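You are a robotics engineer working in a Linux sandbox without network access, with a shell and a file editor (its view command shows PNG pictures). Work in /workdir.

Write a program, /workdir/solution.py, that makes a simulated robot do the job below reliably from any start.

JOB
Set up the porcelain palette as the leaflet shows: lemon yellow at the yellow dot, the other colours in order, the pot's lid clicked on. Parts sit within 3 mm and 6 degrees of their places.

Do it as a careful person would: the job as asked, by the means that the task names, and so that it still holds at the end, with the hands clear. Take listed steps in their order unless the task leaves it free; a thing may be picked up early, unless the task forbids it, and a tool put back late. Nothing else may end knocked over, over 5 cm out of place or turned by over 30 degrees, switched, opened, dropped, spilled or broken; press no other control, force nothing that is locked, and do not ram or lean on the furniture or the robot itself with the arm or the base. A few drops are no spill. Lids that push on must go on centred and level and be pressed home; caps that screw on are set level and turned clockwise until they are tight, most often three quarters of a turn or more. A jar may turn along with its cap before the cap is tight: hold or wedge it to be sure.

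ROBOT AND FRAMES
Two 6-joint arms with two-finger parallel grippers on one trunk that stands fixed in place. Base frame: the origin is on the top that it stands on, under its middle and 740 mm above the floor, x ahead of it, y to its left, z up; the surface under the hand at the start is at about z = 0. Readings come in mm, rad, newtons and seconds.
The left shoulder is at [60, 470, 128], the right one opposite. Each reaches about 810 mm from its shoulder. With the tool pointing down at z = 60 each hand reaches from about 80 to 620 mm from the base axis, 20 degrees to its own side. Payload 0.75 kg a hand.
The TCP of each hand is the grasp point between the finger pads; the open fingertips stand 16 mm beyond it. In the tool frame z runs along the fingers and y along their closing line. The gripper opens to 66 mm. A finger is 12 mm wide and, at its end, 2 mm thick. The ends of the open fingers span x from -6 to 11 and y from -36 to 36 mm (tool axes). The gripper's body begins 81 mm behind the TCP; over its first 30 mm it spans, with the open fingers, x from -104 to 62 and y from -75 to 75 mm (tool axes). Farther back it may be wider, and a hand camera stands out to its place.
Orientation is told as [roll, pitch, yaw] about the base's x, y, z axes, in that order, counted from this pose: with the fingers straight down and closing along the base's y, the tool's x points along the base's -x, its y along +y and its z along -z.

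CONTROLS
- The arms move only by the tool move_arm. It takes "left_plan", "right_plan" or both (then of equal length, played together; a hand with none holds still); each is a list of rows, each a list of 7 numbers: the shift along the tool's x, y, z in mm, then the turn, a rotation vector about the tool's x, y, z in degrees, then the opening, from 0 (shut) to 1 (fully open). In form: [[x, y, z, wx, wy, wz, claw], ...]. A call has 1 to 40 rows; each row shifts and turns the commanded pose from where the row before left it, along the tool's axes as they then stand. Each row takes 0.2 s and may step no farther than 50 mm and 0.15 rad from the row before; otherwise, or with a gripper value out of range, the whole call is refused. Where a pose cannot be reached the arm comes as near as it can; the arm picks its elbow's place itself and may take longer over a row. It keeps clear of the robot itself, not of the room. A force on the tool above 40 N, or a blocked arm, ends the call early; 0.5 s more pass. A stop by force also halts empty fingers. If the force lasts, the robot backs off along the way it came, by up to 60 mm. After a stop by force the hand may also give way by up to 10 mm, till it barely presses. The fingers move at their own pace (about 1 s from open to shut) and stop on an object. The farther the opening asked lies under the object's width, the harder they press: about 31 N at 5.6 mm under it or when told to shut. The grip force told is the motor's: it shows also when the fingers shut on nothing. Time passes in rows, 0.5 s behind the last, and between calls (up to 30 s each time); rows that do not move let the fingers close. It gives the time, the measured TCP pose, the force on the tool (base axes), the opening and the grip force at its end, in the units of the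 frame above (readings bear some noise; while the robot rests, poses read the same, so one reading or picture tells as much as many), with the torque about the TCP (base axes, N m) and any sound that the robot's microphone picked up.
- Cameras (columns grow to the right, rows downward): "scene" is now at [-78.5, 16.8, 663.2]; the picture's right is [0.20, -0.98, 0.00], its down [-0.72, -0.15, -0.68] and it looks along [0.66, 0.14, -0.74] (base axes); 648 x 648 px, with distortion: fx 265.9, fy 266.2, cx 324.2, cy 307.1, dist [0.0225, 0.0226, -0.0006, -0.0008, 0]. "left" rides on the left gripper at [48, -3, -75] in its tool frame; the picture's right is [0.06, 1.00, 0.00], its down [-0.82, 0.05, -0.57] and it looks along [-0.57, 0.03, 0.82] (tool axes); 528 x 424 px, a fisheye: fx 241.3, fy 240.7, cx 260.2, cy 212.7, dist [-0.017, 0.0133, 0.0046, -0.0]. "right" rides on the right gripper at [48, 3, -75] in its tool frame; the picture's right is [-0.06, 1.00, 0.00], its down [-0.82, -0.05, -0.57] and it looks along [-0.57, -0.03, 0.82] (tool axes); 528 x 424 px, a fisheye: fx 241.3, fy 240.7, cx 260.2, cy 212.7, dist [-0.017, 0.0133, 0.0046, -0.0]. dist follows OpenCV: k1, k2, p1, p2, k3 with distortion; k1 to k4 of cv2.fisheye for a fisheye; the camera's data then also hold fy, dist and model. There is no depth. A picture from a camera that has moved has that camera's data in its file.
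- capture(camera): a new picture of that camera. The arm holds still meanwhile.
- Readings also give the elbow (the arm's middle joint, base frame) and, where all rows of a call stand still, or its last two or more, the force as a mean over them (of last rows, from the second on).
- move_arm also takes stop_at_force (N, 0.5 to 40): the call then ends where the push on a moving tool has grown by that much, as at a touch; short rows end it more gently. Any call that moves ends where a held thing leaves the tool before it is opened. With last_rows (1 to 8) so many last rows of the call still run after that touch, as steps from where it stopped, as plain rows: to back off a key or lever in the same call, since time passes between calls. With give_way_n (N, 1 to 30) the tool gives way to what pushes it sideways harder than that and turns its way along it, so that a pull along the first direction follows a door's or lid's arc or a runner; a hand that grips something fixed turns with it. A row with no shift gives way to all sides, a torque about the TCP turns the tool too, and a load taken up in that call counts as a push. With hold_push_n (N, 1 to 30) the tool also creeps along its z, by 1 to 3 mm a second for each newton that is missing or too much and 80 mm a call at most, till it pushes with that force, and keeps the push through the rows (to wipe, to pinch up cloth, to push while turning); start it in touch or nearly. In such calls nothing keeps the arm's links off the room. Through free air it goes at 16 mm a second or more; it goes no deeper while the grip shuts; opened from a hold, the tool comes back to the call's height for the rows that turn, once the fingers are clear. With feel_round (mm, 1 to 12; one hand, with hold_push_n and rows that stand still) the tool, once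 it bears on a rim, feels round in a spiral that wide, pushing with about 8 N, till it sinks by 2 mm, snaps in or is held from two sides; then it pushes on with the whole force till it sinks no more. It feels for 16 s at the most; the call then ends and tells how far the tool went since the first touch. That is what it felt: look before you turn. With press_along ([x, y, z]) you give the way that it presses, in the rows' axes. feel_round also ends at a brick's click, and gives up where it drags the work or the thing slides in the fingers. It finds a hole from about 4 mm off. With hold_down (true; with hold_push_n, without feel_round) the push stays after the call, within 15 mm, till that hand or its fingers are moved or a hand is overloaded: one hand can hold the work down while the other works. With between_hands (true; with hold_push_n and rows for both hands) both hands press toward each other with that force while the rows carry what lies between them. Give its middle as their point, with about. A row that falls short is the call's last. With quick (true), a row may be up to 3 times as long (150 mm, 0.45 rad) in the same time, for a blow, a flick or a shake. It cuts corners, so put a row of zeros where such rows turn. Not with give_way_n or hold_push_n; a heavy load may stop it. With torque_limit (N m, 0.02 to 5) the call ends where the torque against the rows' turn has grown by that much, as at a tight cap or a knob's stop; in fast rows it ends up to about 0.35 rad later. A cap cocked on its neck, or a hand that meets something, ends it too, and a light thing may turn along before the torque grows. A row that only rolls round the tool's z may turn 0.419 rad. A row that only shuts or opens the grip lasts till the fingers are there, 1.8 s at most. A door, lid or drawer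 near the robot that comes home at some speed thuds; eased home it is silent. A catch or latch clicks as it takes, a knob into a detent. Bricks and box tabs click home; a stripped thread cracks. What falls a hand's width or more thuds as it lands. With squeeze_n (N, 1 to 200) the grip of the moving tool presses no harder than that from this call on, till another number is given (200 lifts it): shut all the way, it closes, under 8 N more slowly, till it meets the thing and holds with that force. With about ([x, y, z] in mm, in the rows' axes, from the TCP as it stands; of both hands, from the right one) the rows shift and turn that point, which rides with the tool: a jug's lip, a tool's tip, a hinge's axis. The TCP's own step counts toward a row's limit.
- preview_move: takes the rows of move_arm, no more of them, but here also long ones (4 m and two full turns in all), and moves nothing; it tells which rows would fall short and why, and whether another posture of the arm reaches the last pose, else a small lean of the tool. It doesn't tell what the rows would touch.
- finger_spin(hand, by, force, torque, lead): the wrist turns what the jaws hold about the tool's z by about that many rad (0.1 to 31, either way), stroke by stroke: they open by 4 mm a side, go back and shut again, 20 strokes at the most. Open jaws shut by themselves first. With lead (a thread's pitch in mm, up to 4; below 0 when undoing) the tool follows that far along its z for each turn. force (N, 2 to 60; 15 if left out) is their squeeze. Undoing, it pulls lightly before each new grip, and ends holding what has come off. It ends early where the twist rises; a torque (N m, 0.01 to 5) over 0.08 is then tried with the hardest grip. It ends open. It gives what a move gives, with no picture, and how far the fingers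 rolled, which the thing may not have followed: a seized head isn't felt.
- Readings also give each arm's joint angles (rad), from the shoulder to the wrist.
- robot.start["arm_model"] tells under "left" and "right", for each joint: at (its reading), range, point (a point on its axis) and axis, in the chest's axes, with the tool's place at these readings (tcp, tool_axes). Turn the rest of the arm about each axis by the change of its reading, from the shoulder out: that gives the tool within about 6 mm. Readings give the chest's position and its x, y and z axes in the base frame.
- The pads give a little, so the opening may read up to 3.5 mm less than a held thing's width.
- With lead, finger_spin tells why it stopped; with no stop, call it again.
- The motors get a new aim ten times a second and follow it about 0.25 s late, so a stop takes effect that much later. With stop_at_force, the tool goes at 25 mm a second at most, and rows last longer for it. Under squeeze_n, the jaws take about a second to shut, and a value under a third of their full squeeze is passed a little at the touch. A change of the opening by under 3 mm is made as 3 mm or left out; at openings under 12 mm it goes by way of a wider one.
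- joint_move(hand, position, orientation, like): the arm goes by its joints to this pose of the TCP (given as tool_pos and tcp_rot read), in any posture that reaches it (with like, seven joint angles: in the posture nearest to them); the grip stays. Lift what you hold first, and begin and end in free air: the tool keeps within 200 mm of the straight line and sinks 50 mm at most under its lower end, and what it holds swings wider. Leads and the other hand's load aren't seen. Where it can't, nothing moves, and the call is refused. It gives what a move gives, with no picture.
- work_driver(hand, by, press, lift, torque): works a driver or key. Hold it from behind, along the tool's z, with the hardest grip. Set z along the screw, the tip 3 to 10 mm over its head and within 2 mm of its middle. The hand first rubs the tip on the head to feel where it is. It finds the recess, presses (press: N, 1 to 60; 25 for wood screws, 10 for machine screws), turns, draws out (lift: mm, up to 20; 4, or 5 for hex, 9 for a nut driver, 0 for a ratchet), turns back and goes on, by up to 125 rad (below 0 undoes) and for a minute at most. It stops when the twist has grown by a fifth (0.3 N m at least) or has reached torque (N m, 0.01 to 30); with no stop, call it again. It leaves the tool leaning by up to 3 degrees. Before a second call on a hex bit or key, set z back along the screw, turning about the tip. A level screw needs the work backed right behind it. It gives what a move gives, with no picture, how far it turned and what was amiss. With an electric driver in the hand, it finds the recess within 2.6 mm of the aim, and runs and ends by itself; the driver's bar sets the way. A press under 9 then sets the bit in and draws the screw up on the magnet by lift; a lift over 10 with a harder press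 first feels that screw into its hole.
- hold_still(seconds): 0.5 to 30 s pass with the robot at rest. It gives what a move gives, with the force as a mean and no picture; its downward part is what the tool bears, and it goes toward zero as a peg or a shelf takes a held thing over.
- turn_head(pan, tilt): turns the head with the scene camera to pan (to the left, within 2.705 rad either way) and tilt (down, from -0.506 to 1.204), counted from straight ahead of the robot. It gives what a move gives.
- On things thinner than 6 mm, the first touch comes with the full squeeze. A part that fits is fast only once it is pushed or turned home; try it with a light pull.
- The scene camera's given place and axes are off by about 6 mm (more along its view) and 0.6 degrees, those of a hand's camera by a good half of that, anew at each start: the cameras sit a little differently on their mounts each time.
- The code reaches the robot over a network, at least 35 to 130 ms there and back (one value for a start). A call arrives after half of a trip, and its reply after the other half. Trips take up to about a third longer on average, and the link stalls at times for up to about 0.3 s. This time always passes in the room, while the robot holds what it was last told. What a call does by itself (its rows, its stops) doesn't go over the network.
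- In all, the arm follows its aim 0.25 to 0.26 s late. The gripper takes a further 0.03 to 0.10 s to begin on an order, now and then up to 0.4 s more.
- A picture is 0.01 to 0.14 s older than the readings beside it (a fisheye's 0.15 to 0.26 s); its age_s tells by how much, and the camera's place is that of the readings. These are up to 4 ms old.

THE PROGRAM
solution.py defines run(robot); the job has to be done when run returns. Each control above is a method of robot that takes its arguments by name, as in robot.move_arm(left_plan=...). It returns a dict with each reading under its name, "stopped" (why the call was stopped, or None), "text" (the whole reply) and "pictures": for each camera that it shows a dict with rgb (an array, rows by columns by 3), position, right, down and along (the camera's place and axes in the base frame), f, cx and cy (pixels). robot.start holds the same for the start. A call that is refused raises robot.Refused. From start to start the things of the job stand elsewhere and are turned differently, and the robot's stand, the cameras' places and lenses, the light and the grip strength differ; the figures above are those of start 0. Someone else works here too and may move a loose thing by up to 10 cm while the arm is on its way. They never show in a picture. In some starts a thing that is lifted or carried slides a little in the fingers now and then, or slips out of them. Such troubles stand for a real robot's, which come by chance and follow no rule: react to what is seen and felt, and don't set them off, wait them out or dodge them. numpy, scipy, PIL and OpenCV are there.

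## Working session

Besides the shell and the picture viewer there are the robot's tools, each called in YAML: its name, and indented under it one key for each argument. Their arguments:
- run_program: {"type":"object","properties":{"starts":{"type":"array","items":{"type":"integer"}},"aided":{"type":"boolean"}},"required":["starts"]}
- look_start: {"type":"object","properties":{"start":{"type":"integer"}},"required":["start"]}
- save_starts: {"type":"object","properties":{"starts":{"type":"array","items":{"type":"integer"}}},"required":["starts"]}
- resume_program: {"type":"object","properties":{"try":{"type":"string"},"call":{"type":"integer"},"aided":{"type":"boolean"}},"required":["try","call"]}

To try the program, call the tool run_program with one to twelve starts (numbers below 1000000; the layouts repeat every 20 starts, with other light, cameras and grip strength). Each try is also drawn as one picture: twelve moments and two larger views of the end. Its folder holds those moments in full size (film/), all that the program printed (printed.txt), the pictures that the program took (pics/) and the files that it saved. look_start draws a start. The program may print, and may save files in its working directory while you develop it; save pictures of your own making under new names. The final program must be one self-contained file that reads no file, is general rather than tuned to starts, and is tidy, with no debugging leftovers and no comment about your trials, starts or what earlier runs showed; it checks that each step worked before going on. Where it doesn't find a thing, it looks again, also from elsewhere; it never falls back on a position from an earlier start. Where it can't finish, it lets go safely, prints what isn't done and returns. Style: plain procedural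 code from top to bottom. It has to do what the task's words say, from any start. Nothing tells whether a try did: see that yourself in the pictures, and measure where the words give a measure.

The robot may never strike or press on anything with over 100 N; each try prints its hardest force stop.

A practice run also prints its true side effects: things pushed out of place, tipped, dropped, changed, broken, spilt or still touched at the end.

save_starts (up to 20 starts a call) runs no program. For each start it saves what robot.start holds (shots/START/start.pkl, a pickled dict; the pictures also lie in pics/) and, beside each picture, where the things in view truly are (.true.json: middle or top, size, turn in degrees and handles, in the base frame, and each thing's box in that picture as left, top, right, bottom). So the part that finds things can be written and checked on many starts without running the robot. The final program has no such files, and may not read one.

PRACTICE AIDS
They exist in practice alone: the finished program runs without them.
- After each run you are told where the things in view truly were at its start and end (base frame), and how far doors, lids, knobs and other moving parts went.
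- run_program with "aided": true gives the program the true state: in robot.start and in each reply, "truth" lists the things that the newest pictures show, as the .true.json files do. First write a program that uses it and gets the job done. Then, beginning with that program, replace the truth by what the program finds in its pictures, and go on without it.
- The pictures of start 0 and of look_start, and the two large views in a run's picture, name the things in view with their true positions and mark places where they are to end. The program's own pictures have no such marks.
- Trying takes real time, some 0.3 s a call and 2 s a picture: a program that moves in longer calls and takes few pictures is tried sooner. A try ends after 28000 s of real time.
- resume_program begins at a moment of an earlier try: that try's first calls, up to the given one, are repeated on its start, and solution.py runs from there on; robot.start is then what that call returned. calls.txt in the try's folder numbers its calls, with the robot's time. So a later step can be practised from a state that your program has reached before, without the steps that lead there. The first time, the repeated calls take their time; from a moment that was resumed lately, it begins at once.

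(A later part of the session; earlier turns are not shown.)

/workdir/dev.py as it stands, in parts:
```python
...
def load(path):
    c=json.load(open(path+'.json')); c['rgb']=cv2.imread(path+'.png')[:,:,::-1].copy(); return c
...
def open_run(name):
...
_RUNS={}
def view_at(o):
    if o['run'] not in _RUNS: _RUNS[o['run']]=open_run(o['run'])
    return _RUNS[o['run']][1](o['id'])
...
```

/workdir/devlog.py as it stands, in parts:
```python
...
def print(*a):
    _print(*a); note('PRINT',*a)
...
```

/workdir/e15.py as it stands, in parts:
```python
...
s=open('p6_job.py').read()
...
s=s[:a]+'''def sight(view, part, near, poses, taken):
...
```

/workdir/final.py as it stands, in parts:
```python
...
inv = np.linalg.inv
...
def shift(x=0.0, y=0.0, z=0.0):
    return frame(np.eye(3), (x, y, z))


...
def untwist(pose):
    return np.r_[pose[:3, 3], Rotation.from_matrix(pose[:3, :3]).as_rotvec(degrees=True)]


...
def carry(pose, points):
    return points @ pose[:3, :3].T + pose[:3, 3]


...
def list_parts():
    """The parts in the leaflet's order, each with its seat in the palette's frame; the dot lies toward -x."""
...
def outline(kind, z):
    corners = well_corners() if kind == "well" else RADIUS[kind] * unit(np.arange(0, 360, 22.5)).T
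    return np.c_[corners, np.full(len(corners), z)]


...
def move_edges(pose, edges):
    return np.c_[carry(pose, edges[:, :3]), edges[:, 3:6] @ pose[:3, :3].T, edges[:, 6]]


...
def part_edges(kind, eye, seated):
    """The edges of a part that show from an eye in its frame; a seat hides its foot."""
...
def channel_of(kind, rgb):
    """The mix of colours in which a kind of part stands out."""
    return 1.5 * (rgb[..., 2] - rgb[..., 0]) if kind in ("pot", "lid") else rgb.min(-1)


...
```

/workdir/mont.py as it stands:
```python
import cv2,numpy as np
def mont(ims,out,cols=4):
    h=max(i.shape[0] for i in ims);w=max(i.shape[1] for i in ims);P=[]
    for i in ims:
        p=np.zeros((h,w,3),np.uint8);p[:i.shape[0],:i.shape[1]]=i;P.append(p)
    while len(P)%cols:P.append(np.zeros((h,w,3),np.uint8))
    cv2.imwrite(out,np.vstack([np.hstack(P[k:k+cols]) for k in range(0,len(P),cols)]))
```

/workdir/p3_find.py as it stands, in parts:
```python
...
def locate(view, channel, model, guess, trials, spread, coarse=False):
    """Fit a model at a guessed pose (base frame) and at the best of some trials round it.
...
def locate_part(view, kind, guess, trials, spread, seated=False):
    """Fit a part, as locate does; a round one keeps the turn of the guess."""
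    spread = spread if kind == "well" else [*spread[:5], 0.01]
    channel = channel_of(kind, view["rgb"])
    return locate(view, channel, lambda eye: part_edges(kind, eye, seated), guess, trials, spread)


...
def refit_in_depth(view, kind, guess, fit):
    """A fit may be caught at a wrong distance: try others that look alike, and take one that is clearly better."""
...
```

View /workdir/v/a.png

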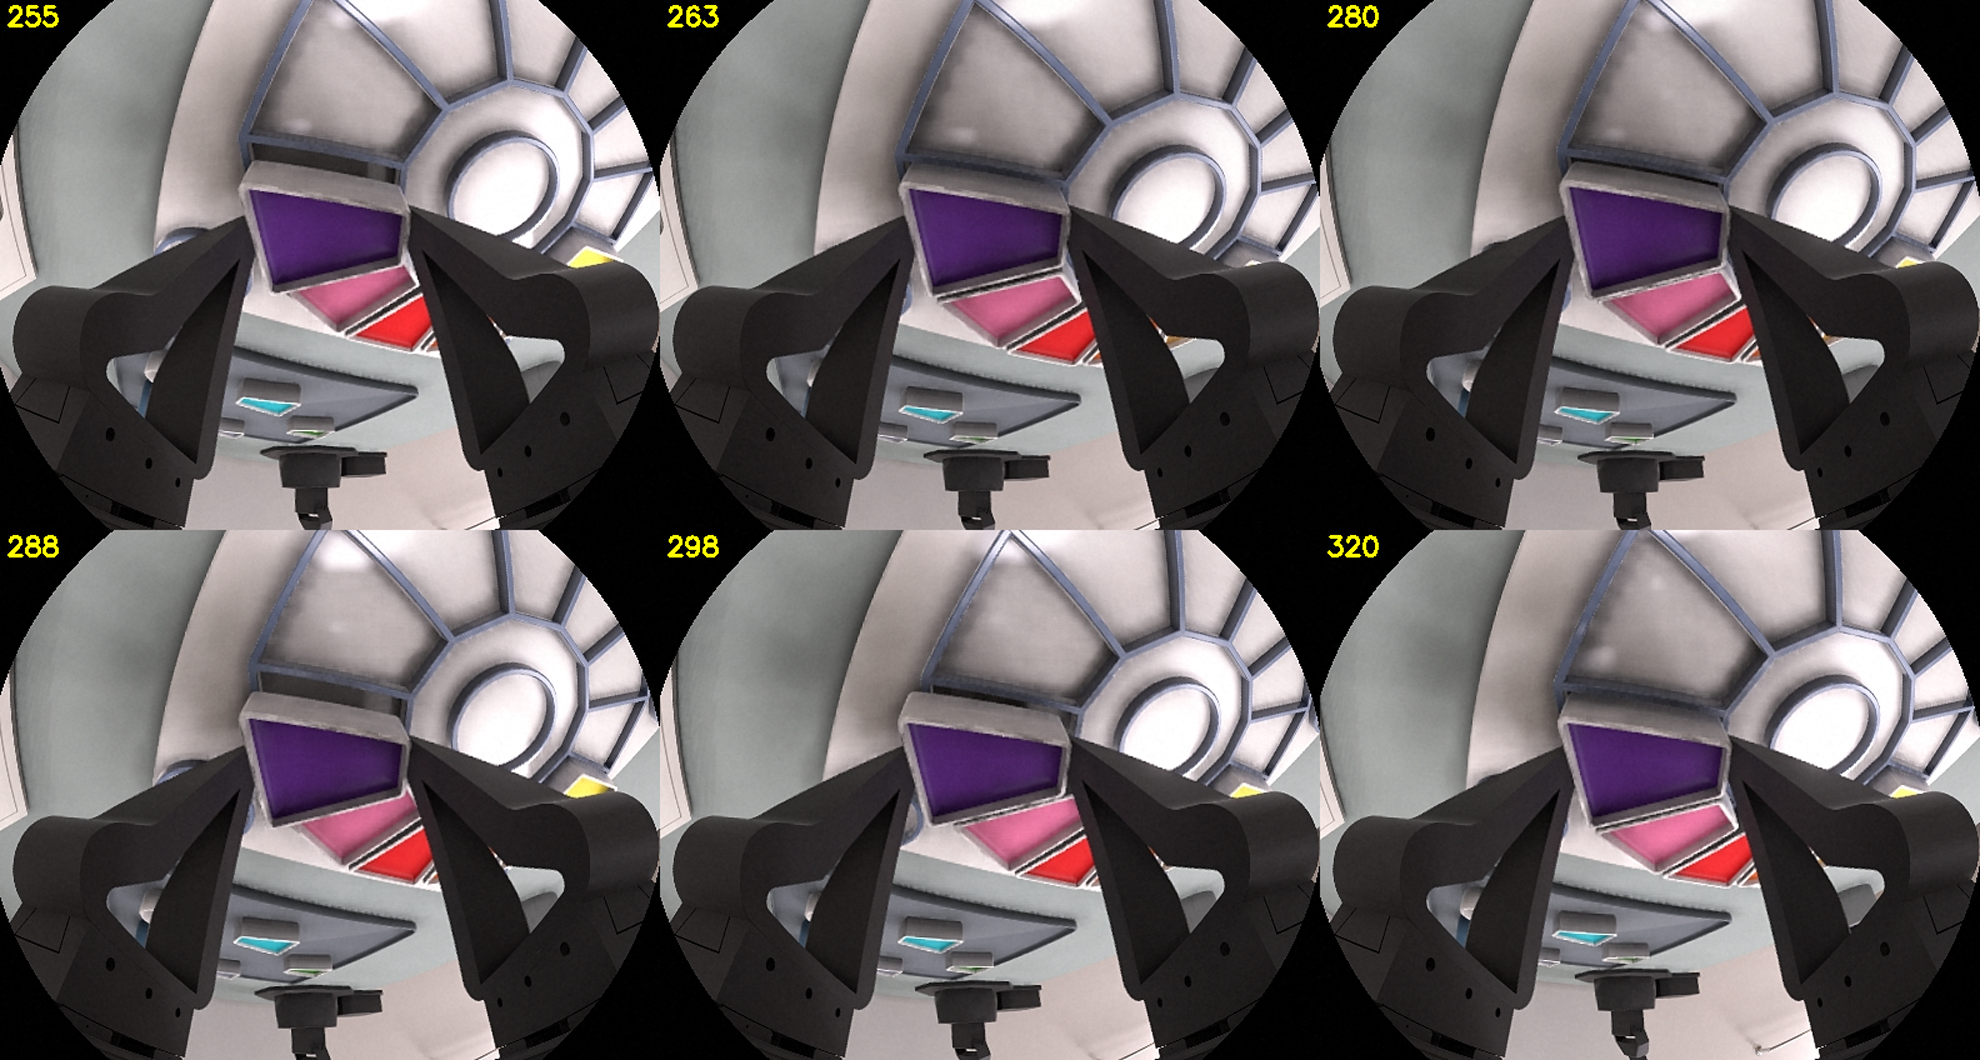

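```bash
cd /workdir && cat > t79.py <<'E'
# collect held sequences
from dev import *
S=[];PARTS={p['name']:p for p in list_parts()}
for d in sorted(glob.glob('runs/02[789]*')+glob.glob('runs/03[012467]*')):
    name=d[5:]
    try: L,view=open_run(name)
    except Exception as e: print('skip',name,e); continue
    cur=None;seq=None;hand=None;firstpart={};pal={}
    for l in L:
        if l[0]=='hand': hand=l
        if l[0]=='part': firstpart.setdefault(l[1],l)
        if l[0]=='palette': pal[l[1]]=l[4][0]
        if l[0]!='note': continue
        a=l[1]
        if a[0]=='=====': cur=a[1]
        if a[0]=='plan': plan=a
        if a[0]=='gripped': seq=dict(run=name,name=cur,kind=PARTS[cur]['kind'],views=[],plan=plan[1:5],res=None);S.append(seq)
        if a[0]=='held' and seq is not None:
            i=hand[1];seq['views'].append(dict(id=i,read=hand[3],held=inv(hand[3])@firstpart[i][3],seated=None,note=a))
        if a[0]=='seated?': seq['views'][-1].update(seated=a[1],palette=pal[hand[1]])
        if a[0]=='RESULT' and seq is not None and seq['res'] is None: seq['res']=a[2]
        if a[0]=='PRINT' and seq is not None: seq['print']=a[1];seq=None
S=[s for s in S if any(v['seated'] is not None for v in s['views'])]
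pickle.dump(S,open('seqs.pkl','wb'));print(len(S),sum(len(s['views']) for s in S))
from collections import Counter
print(Counter((s['kind'],sum(v['seated'] is not None for v in s['views'])) for s in S))
E
python t79.py
```

```text
529 3269
Counter({('well', 1): 344, ('cup', 1): 113, ('pot', 1): 26, ('lid', 1): 24, ('well', 6): 8, ('cup', 2): 4, ('pot', 2): 3, ('lid', 2): 2, ('well', 3): 2, ('well', 2): 2, ('cup', 3): 1})
```

```bash
cd /workdir && cat > t80.py <<'E'
from dev import *
import dev
S=pickle.load(open('seqs.pkl','rb'));PARTS={p['name']:p for p in list_parts()}
def locate_held(view,kind,pose,pivot,trials,spread):
    def model(eye): return move_edges(inv(pivot),part_edges(kind,carry(pivot,eye),False))
    f,h,s=locate(view,channel_of(kind,view['rgb']),model,pose@pivot,trials,spread)
    return f@inv(pivot),h,s
def variant(name,view,kind,held,grip,fresh):
    pose=view['read']@held
    pivot=inv(held)@shift(3,0,11)
    f0=locate_part(view,kind,pose,[],[.02]*6)
    if name=='old': f1=locate_part(view,kind,pose,[],[2]*6)
    elif name=='depth':
        f1=locate_part(view,kind,pose,[],[2]*6)
        if fresh: f1=refit_in_depth(view,kind,pose,f1)
    else:
        sp={'A':([2,.5,2,.4,2,.6],[1,.1,1,.1,4,.1]),'B':([2,.3,2,.2,1,.3],[.7,.05,.7,.05,4,.05]),'C':([2,1,2,.7,1,1],[.5,.2,.5,.2,4,.2])}[name][0 if fresh else 1]
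        tr=[shift(x,0,z) for x in np.arange(-3,3.1,1) for z in np.arange(-4.5,4.6,1.5)] if fresh else []
        f1=locate_held(view,kind,pose,pivot,tr,sp)
    if fresh or f1[1]>1.4*f0[1]: return inv(view['read'])@f1[0],f1
    return held,f0
names=sys.argv[2].split(',');part=int(sys.argv[1]);R=[]
for k,s in enumerate(S):
    if k%2!=part or s['kind']!='well': continue
    views=[view_at(dict(run=s['run'],id=v['id'])) for v in s['views']]
    if len(dev._RUNS)>3: dev._RUNS.clear()
    r=dict(k=k)
    for n in names:
        held=s['views'][0]['held'];out=[]
        for j,(v,view) in enumerate(zip(s['views'],views)):
            held,f=variant(n,view,s['kind'],held,None,j==0)
            if v['seated'] is not None:
                T=inv(v['palette']@PARTS[s['name']]['seat'])@v['read']@held
                out.append((untwist(T),carry(T,outline('well',0))[:,2].min(),f[2]))
        r[n]=out
    R.append(r)
pickle.dump(R,open(f'rep{part}.pkl','wb'))
E
cat > t81.py <<'E'
from dev import *
S=pickle.load(open('seqs.pkl','rb'));R=sorted(pickle.load(open('rep0.pkl','rb'))+pickle.load(open('rep1.pkl','rb')),key=lambda r:r['k'])
names=[n for n in R[0] if n!='k']
ok=[r for r in R if len(r[names[0]])==1 and S[r['k']]['res'] is not None]
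for n in names:
    X=np.array([np.r_[r[n][0][0],r[n][0][1],r[n][0][2]] for r in ok]);res=np.array([S[r['k']]['res'] for r in ok])
    print(n,'med',np.median(X,0),'sd',X.std(0),'p98',np.percentile(abs(X-np.median(X,0)),98,axis=0)[:7])
for r in R:
    if len(r[names[0]])>1:
        s=S[r['k']];print(s['run'],s['name'],s['plan'],s.get('print'))
        for n in names: print('  ',n.ljust(5),' | '.join('%4.1f %4.1f r%4.1f %4.1f low%4.1f'%(*o[0][:2],*o[0][3:5],o[1]) for o in r[n]))
E
time (python t80.py 0 old,depth,A,B,C & python t80.py 1 old,depth,A,B,C; wait); python t81.py
```

```text
old med [-0.04  0.12  0.4   0.05  0.03  0.05  0.28  0.81] sd [1.04 0.52 0.96 0.32 0.83 0.23 0.87 0.12] p98 [2.15 1.18 2.98 0.89 2.41 0.58 2.88]
depth med [-0.04  0.12  0.39  0.05  0.03  0.04  0.28  0.81] sd [0.9  0.5  0.79 0.32 0.75 0.23 0.76 0.12] p98 [1.91 1.11 1.94 0.89 1.66 0.58 2.02]
A med [-0.11  0.09  0.48  0.05 -0.06  0.04  0.19  0.82] sd [1.06 0.46 0.79 0.48 1.38 0.34 0.66 0.13] p98 [2.52 1.   1.92 1.17 4.14 0.7  1.73]
B med [-0.04  0.17  0.43  0.07 -0.06  0.04  0.17  0.81] sd [1.02 0.48 0.95 0.5  1.39 0.37 0.83 0.13] p98 [2.87 1.07 2.99 1.26 4.01 0.81 2.34]
C med [-0.01  0.1   0.56  0.05 -0.09  0.04  0.28  0.81] sd [1.14 0.47 1.04 0.43 1.42 0.26 0.84 0.13] p98 [3.11 1.03 3.24 1.   3.77 0.57 2.09]
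027_start10 ochre ('left', np.float64(0.01), True, array([ 0., 10.,  0.])) ochre: does not go in
   old    1.7 -0.7 r 1.8 -0.3 low 4.9 |  0.9 -1.1 r 0.6  0.6 low 4.7 |  1.9 -1.2 r 0.5  0.8 low 4.8 | -1.3 -1.0 r 0.6  0.7 low 4.3 |  1.4 -0.6 r 0.4  0.6 low 4.7 | -0.4 -1.2 r 0.5  0.6 low 4.5
   depth  1.9 -0.8 r 1.5 -0.7 low 4.8 |  1.1 -1.1 r 0.3  0.3 low 4.7 |  2.0 -1.3 r 0.3  0.4 low 4.8 | -1.2 -1.0 r 0.4  0.3 low 4.4 |  1.5 -0.7 r 0.1  0.2 low 4.8 | -0.3 -1.2 r 0.2  0.2 low 4.5
   A      2.4 -1.4 r-0.5 -2.2 low 3.8 |  1.6 -1.7 r-1.7 -1.3 low 3.0 |  2.6 -1.9 r-1.8 -1.1 low 3.1 | -0.6 -1.7 r-1.7 -1.3 low 2.7 |  2.1 -1.3 r-1.9 -1.3 low 2.8 |  0.3 -1.9 r-1.8 -1.3 low 2.7
   B      2.4 -1.3 r-0.6 -2.3 low 3.9 |  1.6 -1.6 r-1.8 -1.4 low 3.0 |  2.6 -1.8 r-1.8 -1.2 low 3.2 | -0.6 -1.5 r-1.7 -1.3 low 2.7 |  2.1 -1.2 r-2.0 -1.4 low 2.9 |  0.3 -1.7 r-1.8 -1.4 low 2.7
   C      2.1 -1.4 r-0.3 -1.4 low 4.7 |  1.3 -1.7 r-1.5 -0.4 low 3.8 |  2.2 -1.8 r-1.6 -0.3 low 4.0 | -1.0 -1.6 r-1.5 -0.4 low 3.5 |  1.8 -1.3 r-1.7 -0.5 low 3.7 | -0.1 -1.8 r-1.6 -0.5 low 3.5
028_start18 sap green ('left', np.float64(1.03), True, array([ -15.69,   -0.  , -179.32])) None
   old    0.8 -1.9 r 0.9  1.0 low 6.1 | -2.7 -0.8 r 0.9 -1.9 low 6.0 |  1.3 -1.0 r-0.3 -1.5 low-0.4
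   depth  0.8 -1.9 r 0.9  1.0 low 6.1 | -2.7 -0.8 r 0.9 -1.9 low 6.0 |  1.3 -1.0 r-0.3 -1.5 low-0.4
   A     -2.5 -1.3 r-0.5  5.8 low 1.2 | -4.5 -0.9 r-1.4  0.5 low 4.3 | -0.5 -1.2 r-2.1  2.5 low-2.8
   B     -3.5 -1.0 r-0.4  7.2 low-0.2 | -5.6 -0.6 r-1.4  2.1 low 2.7 | -1.1 -0.9 r-2.0  1.3 low-2.9
   C     -2.1 -1.5 r-0.5  5.0 low 1.8 | -4.1 -1.0 r-1.4  0.0 low 4.8 |  0.3 -1.2 r-1.9 -0.4 low-1.4
029_start19 turquoise ('left', np.float64(3.7), True, array([  0., -10.,   0.])) None
   old   -6.1 -3.2 r-1.2  0.4 low 8.2 | -1.7 -2.0 r-0.1 -1.3 low 3.3
   depth -6.1 -3.2 r-1.2  0.4 low 8.2 | -1.7 -2.0 r-0.1 -1.3 low 3.3
   A     -6.5 -1.6 r 0.2 -0.3 low 9.6 | -2.1 -0.5 r 1.3 -2.0 low 3.8
   B     -6.4 -1.6 r 0.2 -0.4 low 9.6 | -2.1 -0.5 r 1.3 -2.1 low 3.8
   C     -6.4 -1.7 r 0.2 -0.4 low 9.7 | -2.1 -0.5 r 1.3 -2.1 low 3.9
030_start17 orange ('right', 0.1099171740645821, True, (0, 10)) orange: does not go in
   old   -0.8 -1.4 r-0.0  0.0 low 6.2 |  2.8 -0.9 r 0.0  0.1 low 6.0 |  3.1 -0.7 r 0.8 -1.9 low 4.6 |  2.2 -0.5 r 0.1 -0.2 low 4.7 |  3.3 -0.2 r 0.2 -1.6 low 4.3 | -2.3 -0.6 r 0.3  0.0 low 3.9
   depth -0.8 -1.4 r-0.0  0.0 low 6.2 |  2.8 -0.9 r 0.0  0.1 low 6.0 |  3.1 -0.7 r 0.8 -1.9 low 4.6 |  2.2 -0.5 r 0.1 -0.2 low 4.7 |  3.3 -0.2 r 0.2 -1.6 low 4.3 | -2.3 -0.6 r 0.3  0.0 low 3.9
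   A      1.3 -1.5 r-2.4 -6.2 low 1.6 |  4.8 -1.0 r-2.4 -6.2 low 1.3 |  4.3 -1.2 r-2.2 -6.4 low 1.0 |  4.0 -0.9 r-2.8 -5.7 low 0.4 |  4.5 -1.1 r-2.9 -5.7 low 0.2 | -1.1 -1.5 r-2.9 -4.0 low-0.0
   B     -2.3 -1.1 r-2.4  3.0 low 5.7 |  1.3 -0.6 r-2.4  3.0 low 5.4 |  1.9 -0.9 r-2.2  0.2 low 6.2 |  1.2 -0.6 r-2.9  1.9 low 4.7 |  1.6 -0.8 r-3.0  1.9 low 4.5 | -3.9 -1.2 r-2.9  3.6 low 2.9
   C     -2.0 -1.7 r-2.3  2.8 low 5.0 |  1.6 -1.2 r-2.2  2.8 low 4.7 |  1.0 -1.4 r-2.0  2.6 low 4.6 |  0.9 -1.1 r-2.7  3.2 low 3.7 |  1.3 -1.3 r-2.8  3.2 low 3.5 | -4.2 -1.7 r-2.8  4.9 low 1.9
030_start17 orange ('right', 0.22463804716417063, True, (0, 10)) orange: does not go in
   old    2.2 -1.4 r 0.0 -0.2 low 5.0 | -0.2 -1.0 r 0.3 -0.2 low 4.4 |  2.0 -0.9 r 0.3 -1.7 low 4.2 | -0.6 -0.8 r 0.3 -0.2 low 3.9 |  0.7  0.1 r 0.2 -0.3 low 3.7 |  0.7 -0.9 r 0.3 -0.2 low 3.5
   depth  3.2 -0.9 r 0.6 -3.0 low 3.4 |  0.7 -0.5 r 0.9 -3.0 low 2.9 |  2.6 -0.6 r 0.3 -3.5 low 2.9 |  0.4 -0.8 r 0.1 -2.8 low 2.6 |  1.0  0.0 r-0.3 -1.3 low 3.0 |  1.0 -1.0 r-0.2 -1.3 low 2.9
   A      2.4 -1.8 r-2.3 -1.0 low 3.6 | -0.0 -1.4 r-2.0 -1.0 low 3.2 |  2.4 -1.7 r-2.1 -2.7 low 2.5 | -0.3 -1.7 r-2.2 -1.1 low 2.4 |  0.8 -0.8 r-2.5 -0.9 low 3.0 |  0.9 -1.8 r-2.5 -0.8 low 2.9
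   B      0.5 -1.0 r-2.4  3.1 low 5.5 | -1.9 -0.6 r-2.1  3.1 low 5.1 |  0.8 -1.0 r-2.2  0.8 low 5.6 | -1.8 -0.9 r-2.3  2.4 low 4.2 | -1.1 -0.0 r-2.7  3.8 low 3.4 | -1.0 -1.0 r-2.6  3.8 low 3.3
   C      1.2 -2.3 r-2.2  2.7 low 3.6 | -1.3 -1.9 r-1.9  2.7 low 3.2 |  1.0 -2.1 r-2.0  1.2 low 3.9 | -0.8 -1.9 r-2.1  0.9 low 3.5 | -0.2 -1.0 r-2.4  2.3 low 2.7 | -0.1 -2.0 r-2.3  2.3 low 2.5
030_start17 orange ('right', 0.24204234913064848, True, (0, 10)) None
   old   -2.3 -0.9 r 0.3 -0.1 low 3.5 | -1.4 -0.9 r 0.4 -0.3 low 3.0 | -1.1 -0.5 r 0.1 -0.7 low 2.1
   depth -2.3 -0.9 r 0.3 -0.1 low 3.5 | -1.4 -0.9 r 0.4 -0.3 low 3.0 | -1.1 -0.5 r 0.1 -0.7 low 2.1
   A     -2.9 -1.7 r-3.1  1.3 low 1.3 | -2.0 -1.6 r-3.0  1.1 low 1.2 | -1.7 -1.4 r-3.2  0.8 low 0.8
   B     -3.8 -1.2 r-3.1  3.5 low 1.7 | -2.9 -1.1 r-3.0  3.4 low 1.5 | -2.3 -1.0 r-3.2  2.0 low 0.9
   C     -3.6 -1.9 r-3.1  3.4 low 1.2 | -2.7 -1.8 r-2.9  3.2 low 1.0 | -2.5 -1.6 r-3.2  2.9 low 0.6
030_start17 slate grey ('right', 0.4397632947125416, True, (180, 0)) None
   old   -1.4 -0.7 r 0.9  1.5 low 5.9 | -1.4 -0.7 r-0.1 -0.0 low 6.1 |  1.7 -0.8 r-0.2 -0.0 low 4.7 | -1.9 -1.4 r 0.9  1.8 low 5.5 |  1.5 -0.3 r-0.1 -0.3 low 4.7 |  0.8 -0.1 r-0.7 -1.2 low 0.4
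   depth -1.4 -0.7 r 0.9  1.5 low 5.9 | -1.4 -0.7 r-0.1 -0.0 low 6.1 |  1.7 -0.8 r-0.2 -0.0 low 4.7 | -1.9 -1.4 r 0.9  1.8 low 5.5 |  1.5 -0.3 r-0.1 -0.3 low 4.7 |  0.8 -0.1 r-0.7 -1.2 low 0.4
   A     -2.4 -0.7 r-1.1  3.8 low 3.8 | -2.5 -0.7 r-2.1  2.3 low 3.6 |  0.7 -0.8 r-2.2  2.3 low 2.2 | -3.0 -1.9 r-2.2  4.3 low 2.5 |  0.4 -0.8 r-3.3  2.3 low 1.5 |  1.4 -1.3 r-3.3 -2.4 low-0.8
   B     -1.8 -0.6 r-1.1  3.1 low 4.7 | -1.9 -0.6 r-2.1  1.6 low 4.6 |  1.2 -0.7 r-2.2  1.6 low 3.1 | -2.9 -1.8 r-2.2  4.4 low 2.7 |  0.5 -0.7 r-3.3  2.3 low 1.7 |  1.3 -1.2 r-3.3 -2.2 low-0.7
   C     -1.7 -0.9 r-0.8  2.4 low 5.1 | -1.7 -0.9 r-1.8  0.9 low 5.0 |  1.4 -0.9 r-1.8  0.1 low 3.9 | -2.5 -2.0 r-1.7  3.3 low 3.6 |  0.9 -0.9 r-2.8  1.2 low 2.6 |  1.8 -1.3 r-2.7 -3.1 low-0.4
032_start23 turquoise ('left', 2.7050616057843255, True, (180, 10)) None
   old    2.2 -1.6 r 0.3  0.3 low 3.8 | -0.3 -2.0 r-1.7 11.2 low-2.3
   depth  2.2 -1.6 r 0.3  0.3 low 3.8 | -0.3 -2.0 r-1.7 11.2 low-2.3
   A      0.1 -0.9 r-0.7 -4.5 low-2.5 | -3.0 -0.4 r-0.4 -1.7 low-2.3
   B     -0.9 -1.5 r-0.5  7.7 low-2.5 | -4.8 -1.0 r-0.3 19.8 low-9.2
   C      2.9 -1.3 r-0.6 -1.7 low 3.4 | -0.4 -0.7 r-0.1 10.3 low-2.7
032_start26 rose ('left', 0.007632353784757573, True, (0, 10)) rose: does not go in
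   old    2.1  0.6 r 1.1  0.8 low 5.1 |  1.2  0.2 r 1.4 -1.1 low 4.1 |  4.6  0.0 r 0.1 -0.3 low 5.1 | -0.7 -0.1 r 0.0 -0.1 low 4.7 |  0.9  0.0 r 0.8 -0.7 low 4.9 |  2.6 -0.7 r-0.0 -0.2 low 5.4
   depth  2.3  0.6 r 2.0  0.8 low 4.4 |  1.3  0.2 r 0.7 -0.3 low 3.7 |  4.6 -0.0 r 0.4 -0.2 low 4.9 | -0.7 -0.1 r 0.3 -0.0 low 4.6 |  0.8  0.0 r 1.0 -0.5 low 4.9 |  2.5 -0.6 r 0.1 -0.1 low 5.4
   A      3.3  0.4 r-0.3 -1.8 low 3.7 |  2.3  0.0 r-1.5 -2.8 low 1.4 |  6.4 -0.2 r-2.9 -5.0 low 0.4 |  1.2 -0.3 r-2.9 -4.8 low 0.1 |  2.6 -0.4 r-3.0 -5.0 low-0.2 |  4.9 -1.0 r-3.9 -6.5 low-0.3
   B      3.4  0.5 r-0.3 -2.0 low 3.6 |  3.2  0.0 r-1.6 -5.8 low 0.3 |  6.5 -0.2 r-2.9 -5.1 low 0.3 |  1.2 -0.3 r-3.0 -4.9 low-0.1 |  2.7 -0.3 r-3.0 -5.1 low-0.4 |  5.1 -1.0 r-3.9 -6.9 low-0.7
   C      3.4  0.5 r-0.2 -2.0 low 3.5 |  3.2  0.0 r-1.5 -5.8 low 0.3 |  6.5 -0.2 r-2.8 -5.0 low 0.3 |  1.3 -0.3 r-2.9 -4.9 low-0.1 |  3.2 -0.3 r-2.9 -6.5 low-0.5 |  4.9 -0.9 r-3.8 -6.1 low-0.6
036_start50 orange ('left', 1.257696741517005, True, (0, 10)) orange: does not go in
   old    3.3 -0.9 r 1.2 -0.9 low 5.3 | -0.7 -0.2 r-0.1  0.1 low 5.1 |  3.8 -0.2 r-0.4 -0.2 low 5.3 |  2.8 -0.3 r-0.3 -0.1 low 5.2 |  2.2 -0.3 r-0.2 -0.1 low 5.1 |  3.7 -0.2 r 0.9 -1.2 low 4.8
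   depth  3.5 -0.7 r 1.8 -1.1 low 4.7 | -0.5 -0.0 r 0.6 -0.1 low 4.6 |  4.0 -0.0 r 0.3 -0.4 low 5.1 |  2.9 -0.1 r 0.4 -0.4 low 4.9 |  2.4 -0.1 r 0.5 -0.3 low 4.7 |  3.8 -0.1 r 1.1 -1.3 low 4.7
   A      5.7 -0.4 r-0.2 -7.2 low 1.2 |  1.7  0.3 r-1.5 -6.2 low 0.1 |  6.1  0.2 r-1.8 -6.4 low 0.4 |  5.1  0.2 r-1.7 -6.4 low 0.2 |  4.6  0.2 r-1.6 -6.3 low 0.2 |  5.8 -0.2 r-1.7 -7.1 low 0.3
   B      5.9 -0.3 r-0.3 -7.7 low 0.8 |  1.9  0.3 r-1.5 -6.8 low-0.3 |  6.4  0.3 r-1.8 -7.0 low-0.1 |  5.3  0.2 r-1.7 -7.0 low-0.2 |  4.8  0.2 r-1.7 -6.9 low-0.3 |  6.1 -0.2 r-1.7 -7.6 low-0.1
   C      5.8 -0.4 r-0.2 -7.5 low 0.9 |  1.8  0.3 r-1.4 -6.5 low-0.1 |  6.3  0.3 r-1.7 -6.7 low 0.1 |  5.2  0.2 r-1.6 -6.7 low-0.0 |  4.7  0.2 r-1.6 -6.7 low-0.1 |  6.2 -0.1 r-1.6 -7.9 low-0.3
037_start17 violet ('right', 0.38607946389768677, True, (180, -10)) violet: does not go in
   old    3.1 -1.1 r 1.2  0.5 low 3.2 |  2.5 -0.9 r 0.8  1.8 low 5.4 |  3.6  6.9 r-0.3 -1.9 low 6.8 |  1.5 -0.6 r-0.3  1.4 low 1.9 |  0.3 -0.5 r 0.7  3.4 low 5.5 |  0.8 -0.9 r 0.2  2.0 low 6.8
   depth  3.1 -1.1 r 1.2  0.5 low 3.2 |  2.5 -0.9 r 0.8  1.8 low 5.4 |  3.6  6.9 r-0.3 -1.9 low 6.8 |  1.5 -0.6 r-0.3  1.4 low 1.9 |  0.3 -0.5 r 0.7  3.4 low 5.5 |  0.8 -0.9 r 0.2  2.0 low 6.8
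   A      1.4 -1.0 r-0.3  2.3 low 1.3 | -0.5 -0.6 r-1.8  5.6 low 0.7 |  3.0  6.3 r-3.3 -1.1 low 5.3 |  0.8 -1.2 r-3.3  2.2 low-0.3 | -3.3 -0.8 r-3.3  7.5 low-0.5 | -3.3 -1.2 r-4.3  7.2 low-0.5
   B      1.2 -0.9 r-0.3  2.5 low 1.1 | -0.7 -0.6 r-1.8  5.7 low 0.5 |  2.9  6.3 r-3.4 -1.0 low 5.2 |  0.7 -1.2 r-3.3  2.3 low-0.4 | -3.4 -0.8 r-3.4  7.6 low-0.7 | -3.5 -1.2 r-4.4  7.4 low-0.7
   C      2.5 -1.3 r-0.2  0.2 low 2.7 |  0.2 -0.9 r-1.6  4.6 low 1.6 |  3.6  6.3 r-3.1 -1.5 low 5.7 |  1.5 -1.3 r-3.1  1.8 low 0.5 | -2.9 -0.9 r-3.1  7.0 low-0.0 | -3.1 -1.2 r-4.0  6.9 low-0.2
037_start50 sap green ('left', 1.7560660029955573, True, (180, 0)) sap green: does not go in
   old   -0.0 -1.7 r 2.7  1.4 low 5.0 |  0.7 -1.7 r-1.1  0.6 low 5.4 | -0.2 -0.4 r-0.3  0.9 low 6.4 | -0.6 -1.1 r-0.8  1.4 low 5.7 | -2.3 -0.5 r-1.0  1.9 low 5.1 |  0.3 -0.3 r-1.0  1.8 low 5.3
   depth -0.0 -1.7 r 2.7  1.4 low 5.0 |  0.7 -1.7 r-1.1  0.6 low 5.4 | -0.2 -0.4 r-0.3  0.9 low 6.4 | -0.6 -1.1 r-0.8  1.4 low 5.7 | -2.3 -0.5 r-1.0  1.9 low 5.1 |  0.3 -0.3 r-1.0  1.8 low 5.3
   A     -2.3 -1.4 r 0.3  5.6 low 2.4 | -1.5 -1.5 r-3.5  4.9 low 0.7 | -2.5 -0.7 r-4.5  5.1 low 0.1 | -2.9 -1.5 r-5.0  5.5 low-0.6 | -5.0 -0.8 r-5.1  6.9 low-0.7 | -2.7 -0.9 r-5.6  7.5 low-1.7
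   B     -2.8 -1.2 r 0.4  6.7 low 1.5 | -2.1 -1.3 r-3.4  5.9 low-0.2 | -3.0 -0.5 r-4.4  6.2 low-0.8 | -4.1 -1.3 r-4.9  7.9 low-1.6 | -5.9 -0.6 r-5.0  8.5 low-2.1 | -3.8 -0.7 r-5.5  9.3 low-2.6
   C     -2.5 -1.5 r 0.2  5.9 low 2.0 | -1.8 -1.6 r-3.6  5.1 low 0.3 | -2.7 -0.8 r-4.5  5.4 low-0.3 | -3.6 -1.6 r-5.0  6.7 low-0.9 | -5.4 -0.9 r-5.1  7.3 low-1.4 | -3.4 -1.0 r-5.6  8.4 low-2.1
real	5m55.533s
user	9m39.708s
sys	0m4.499s
```

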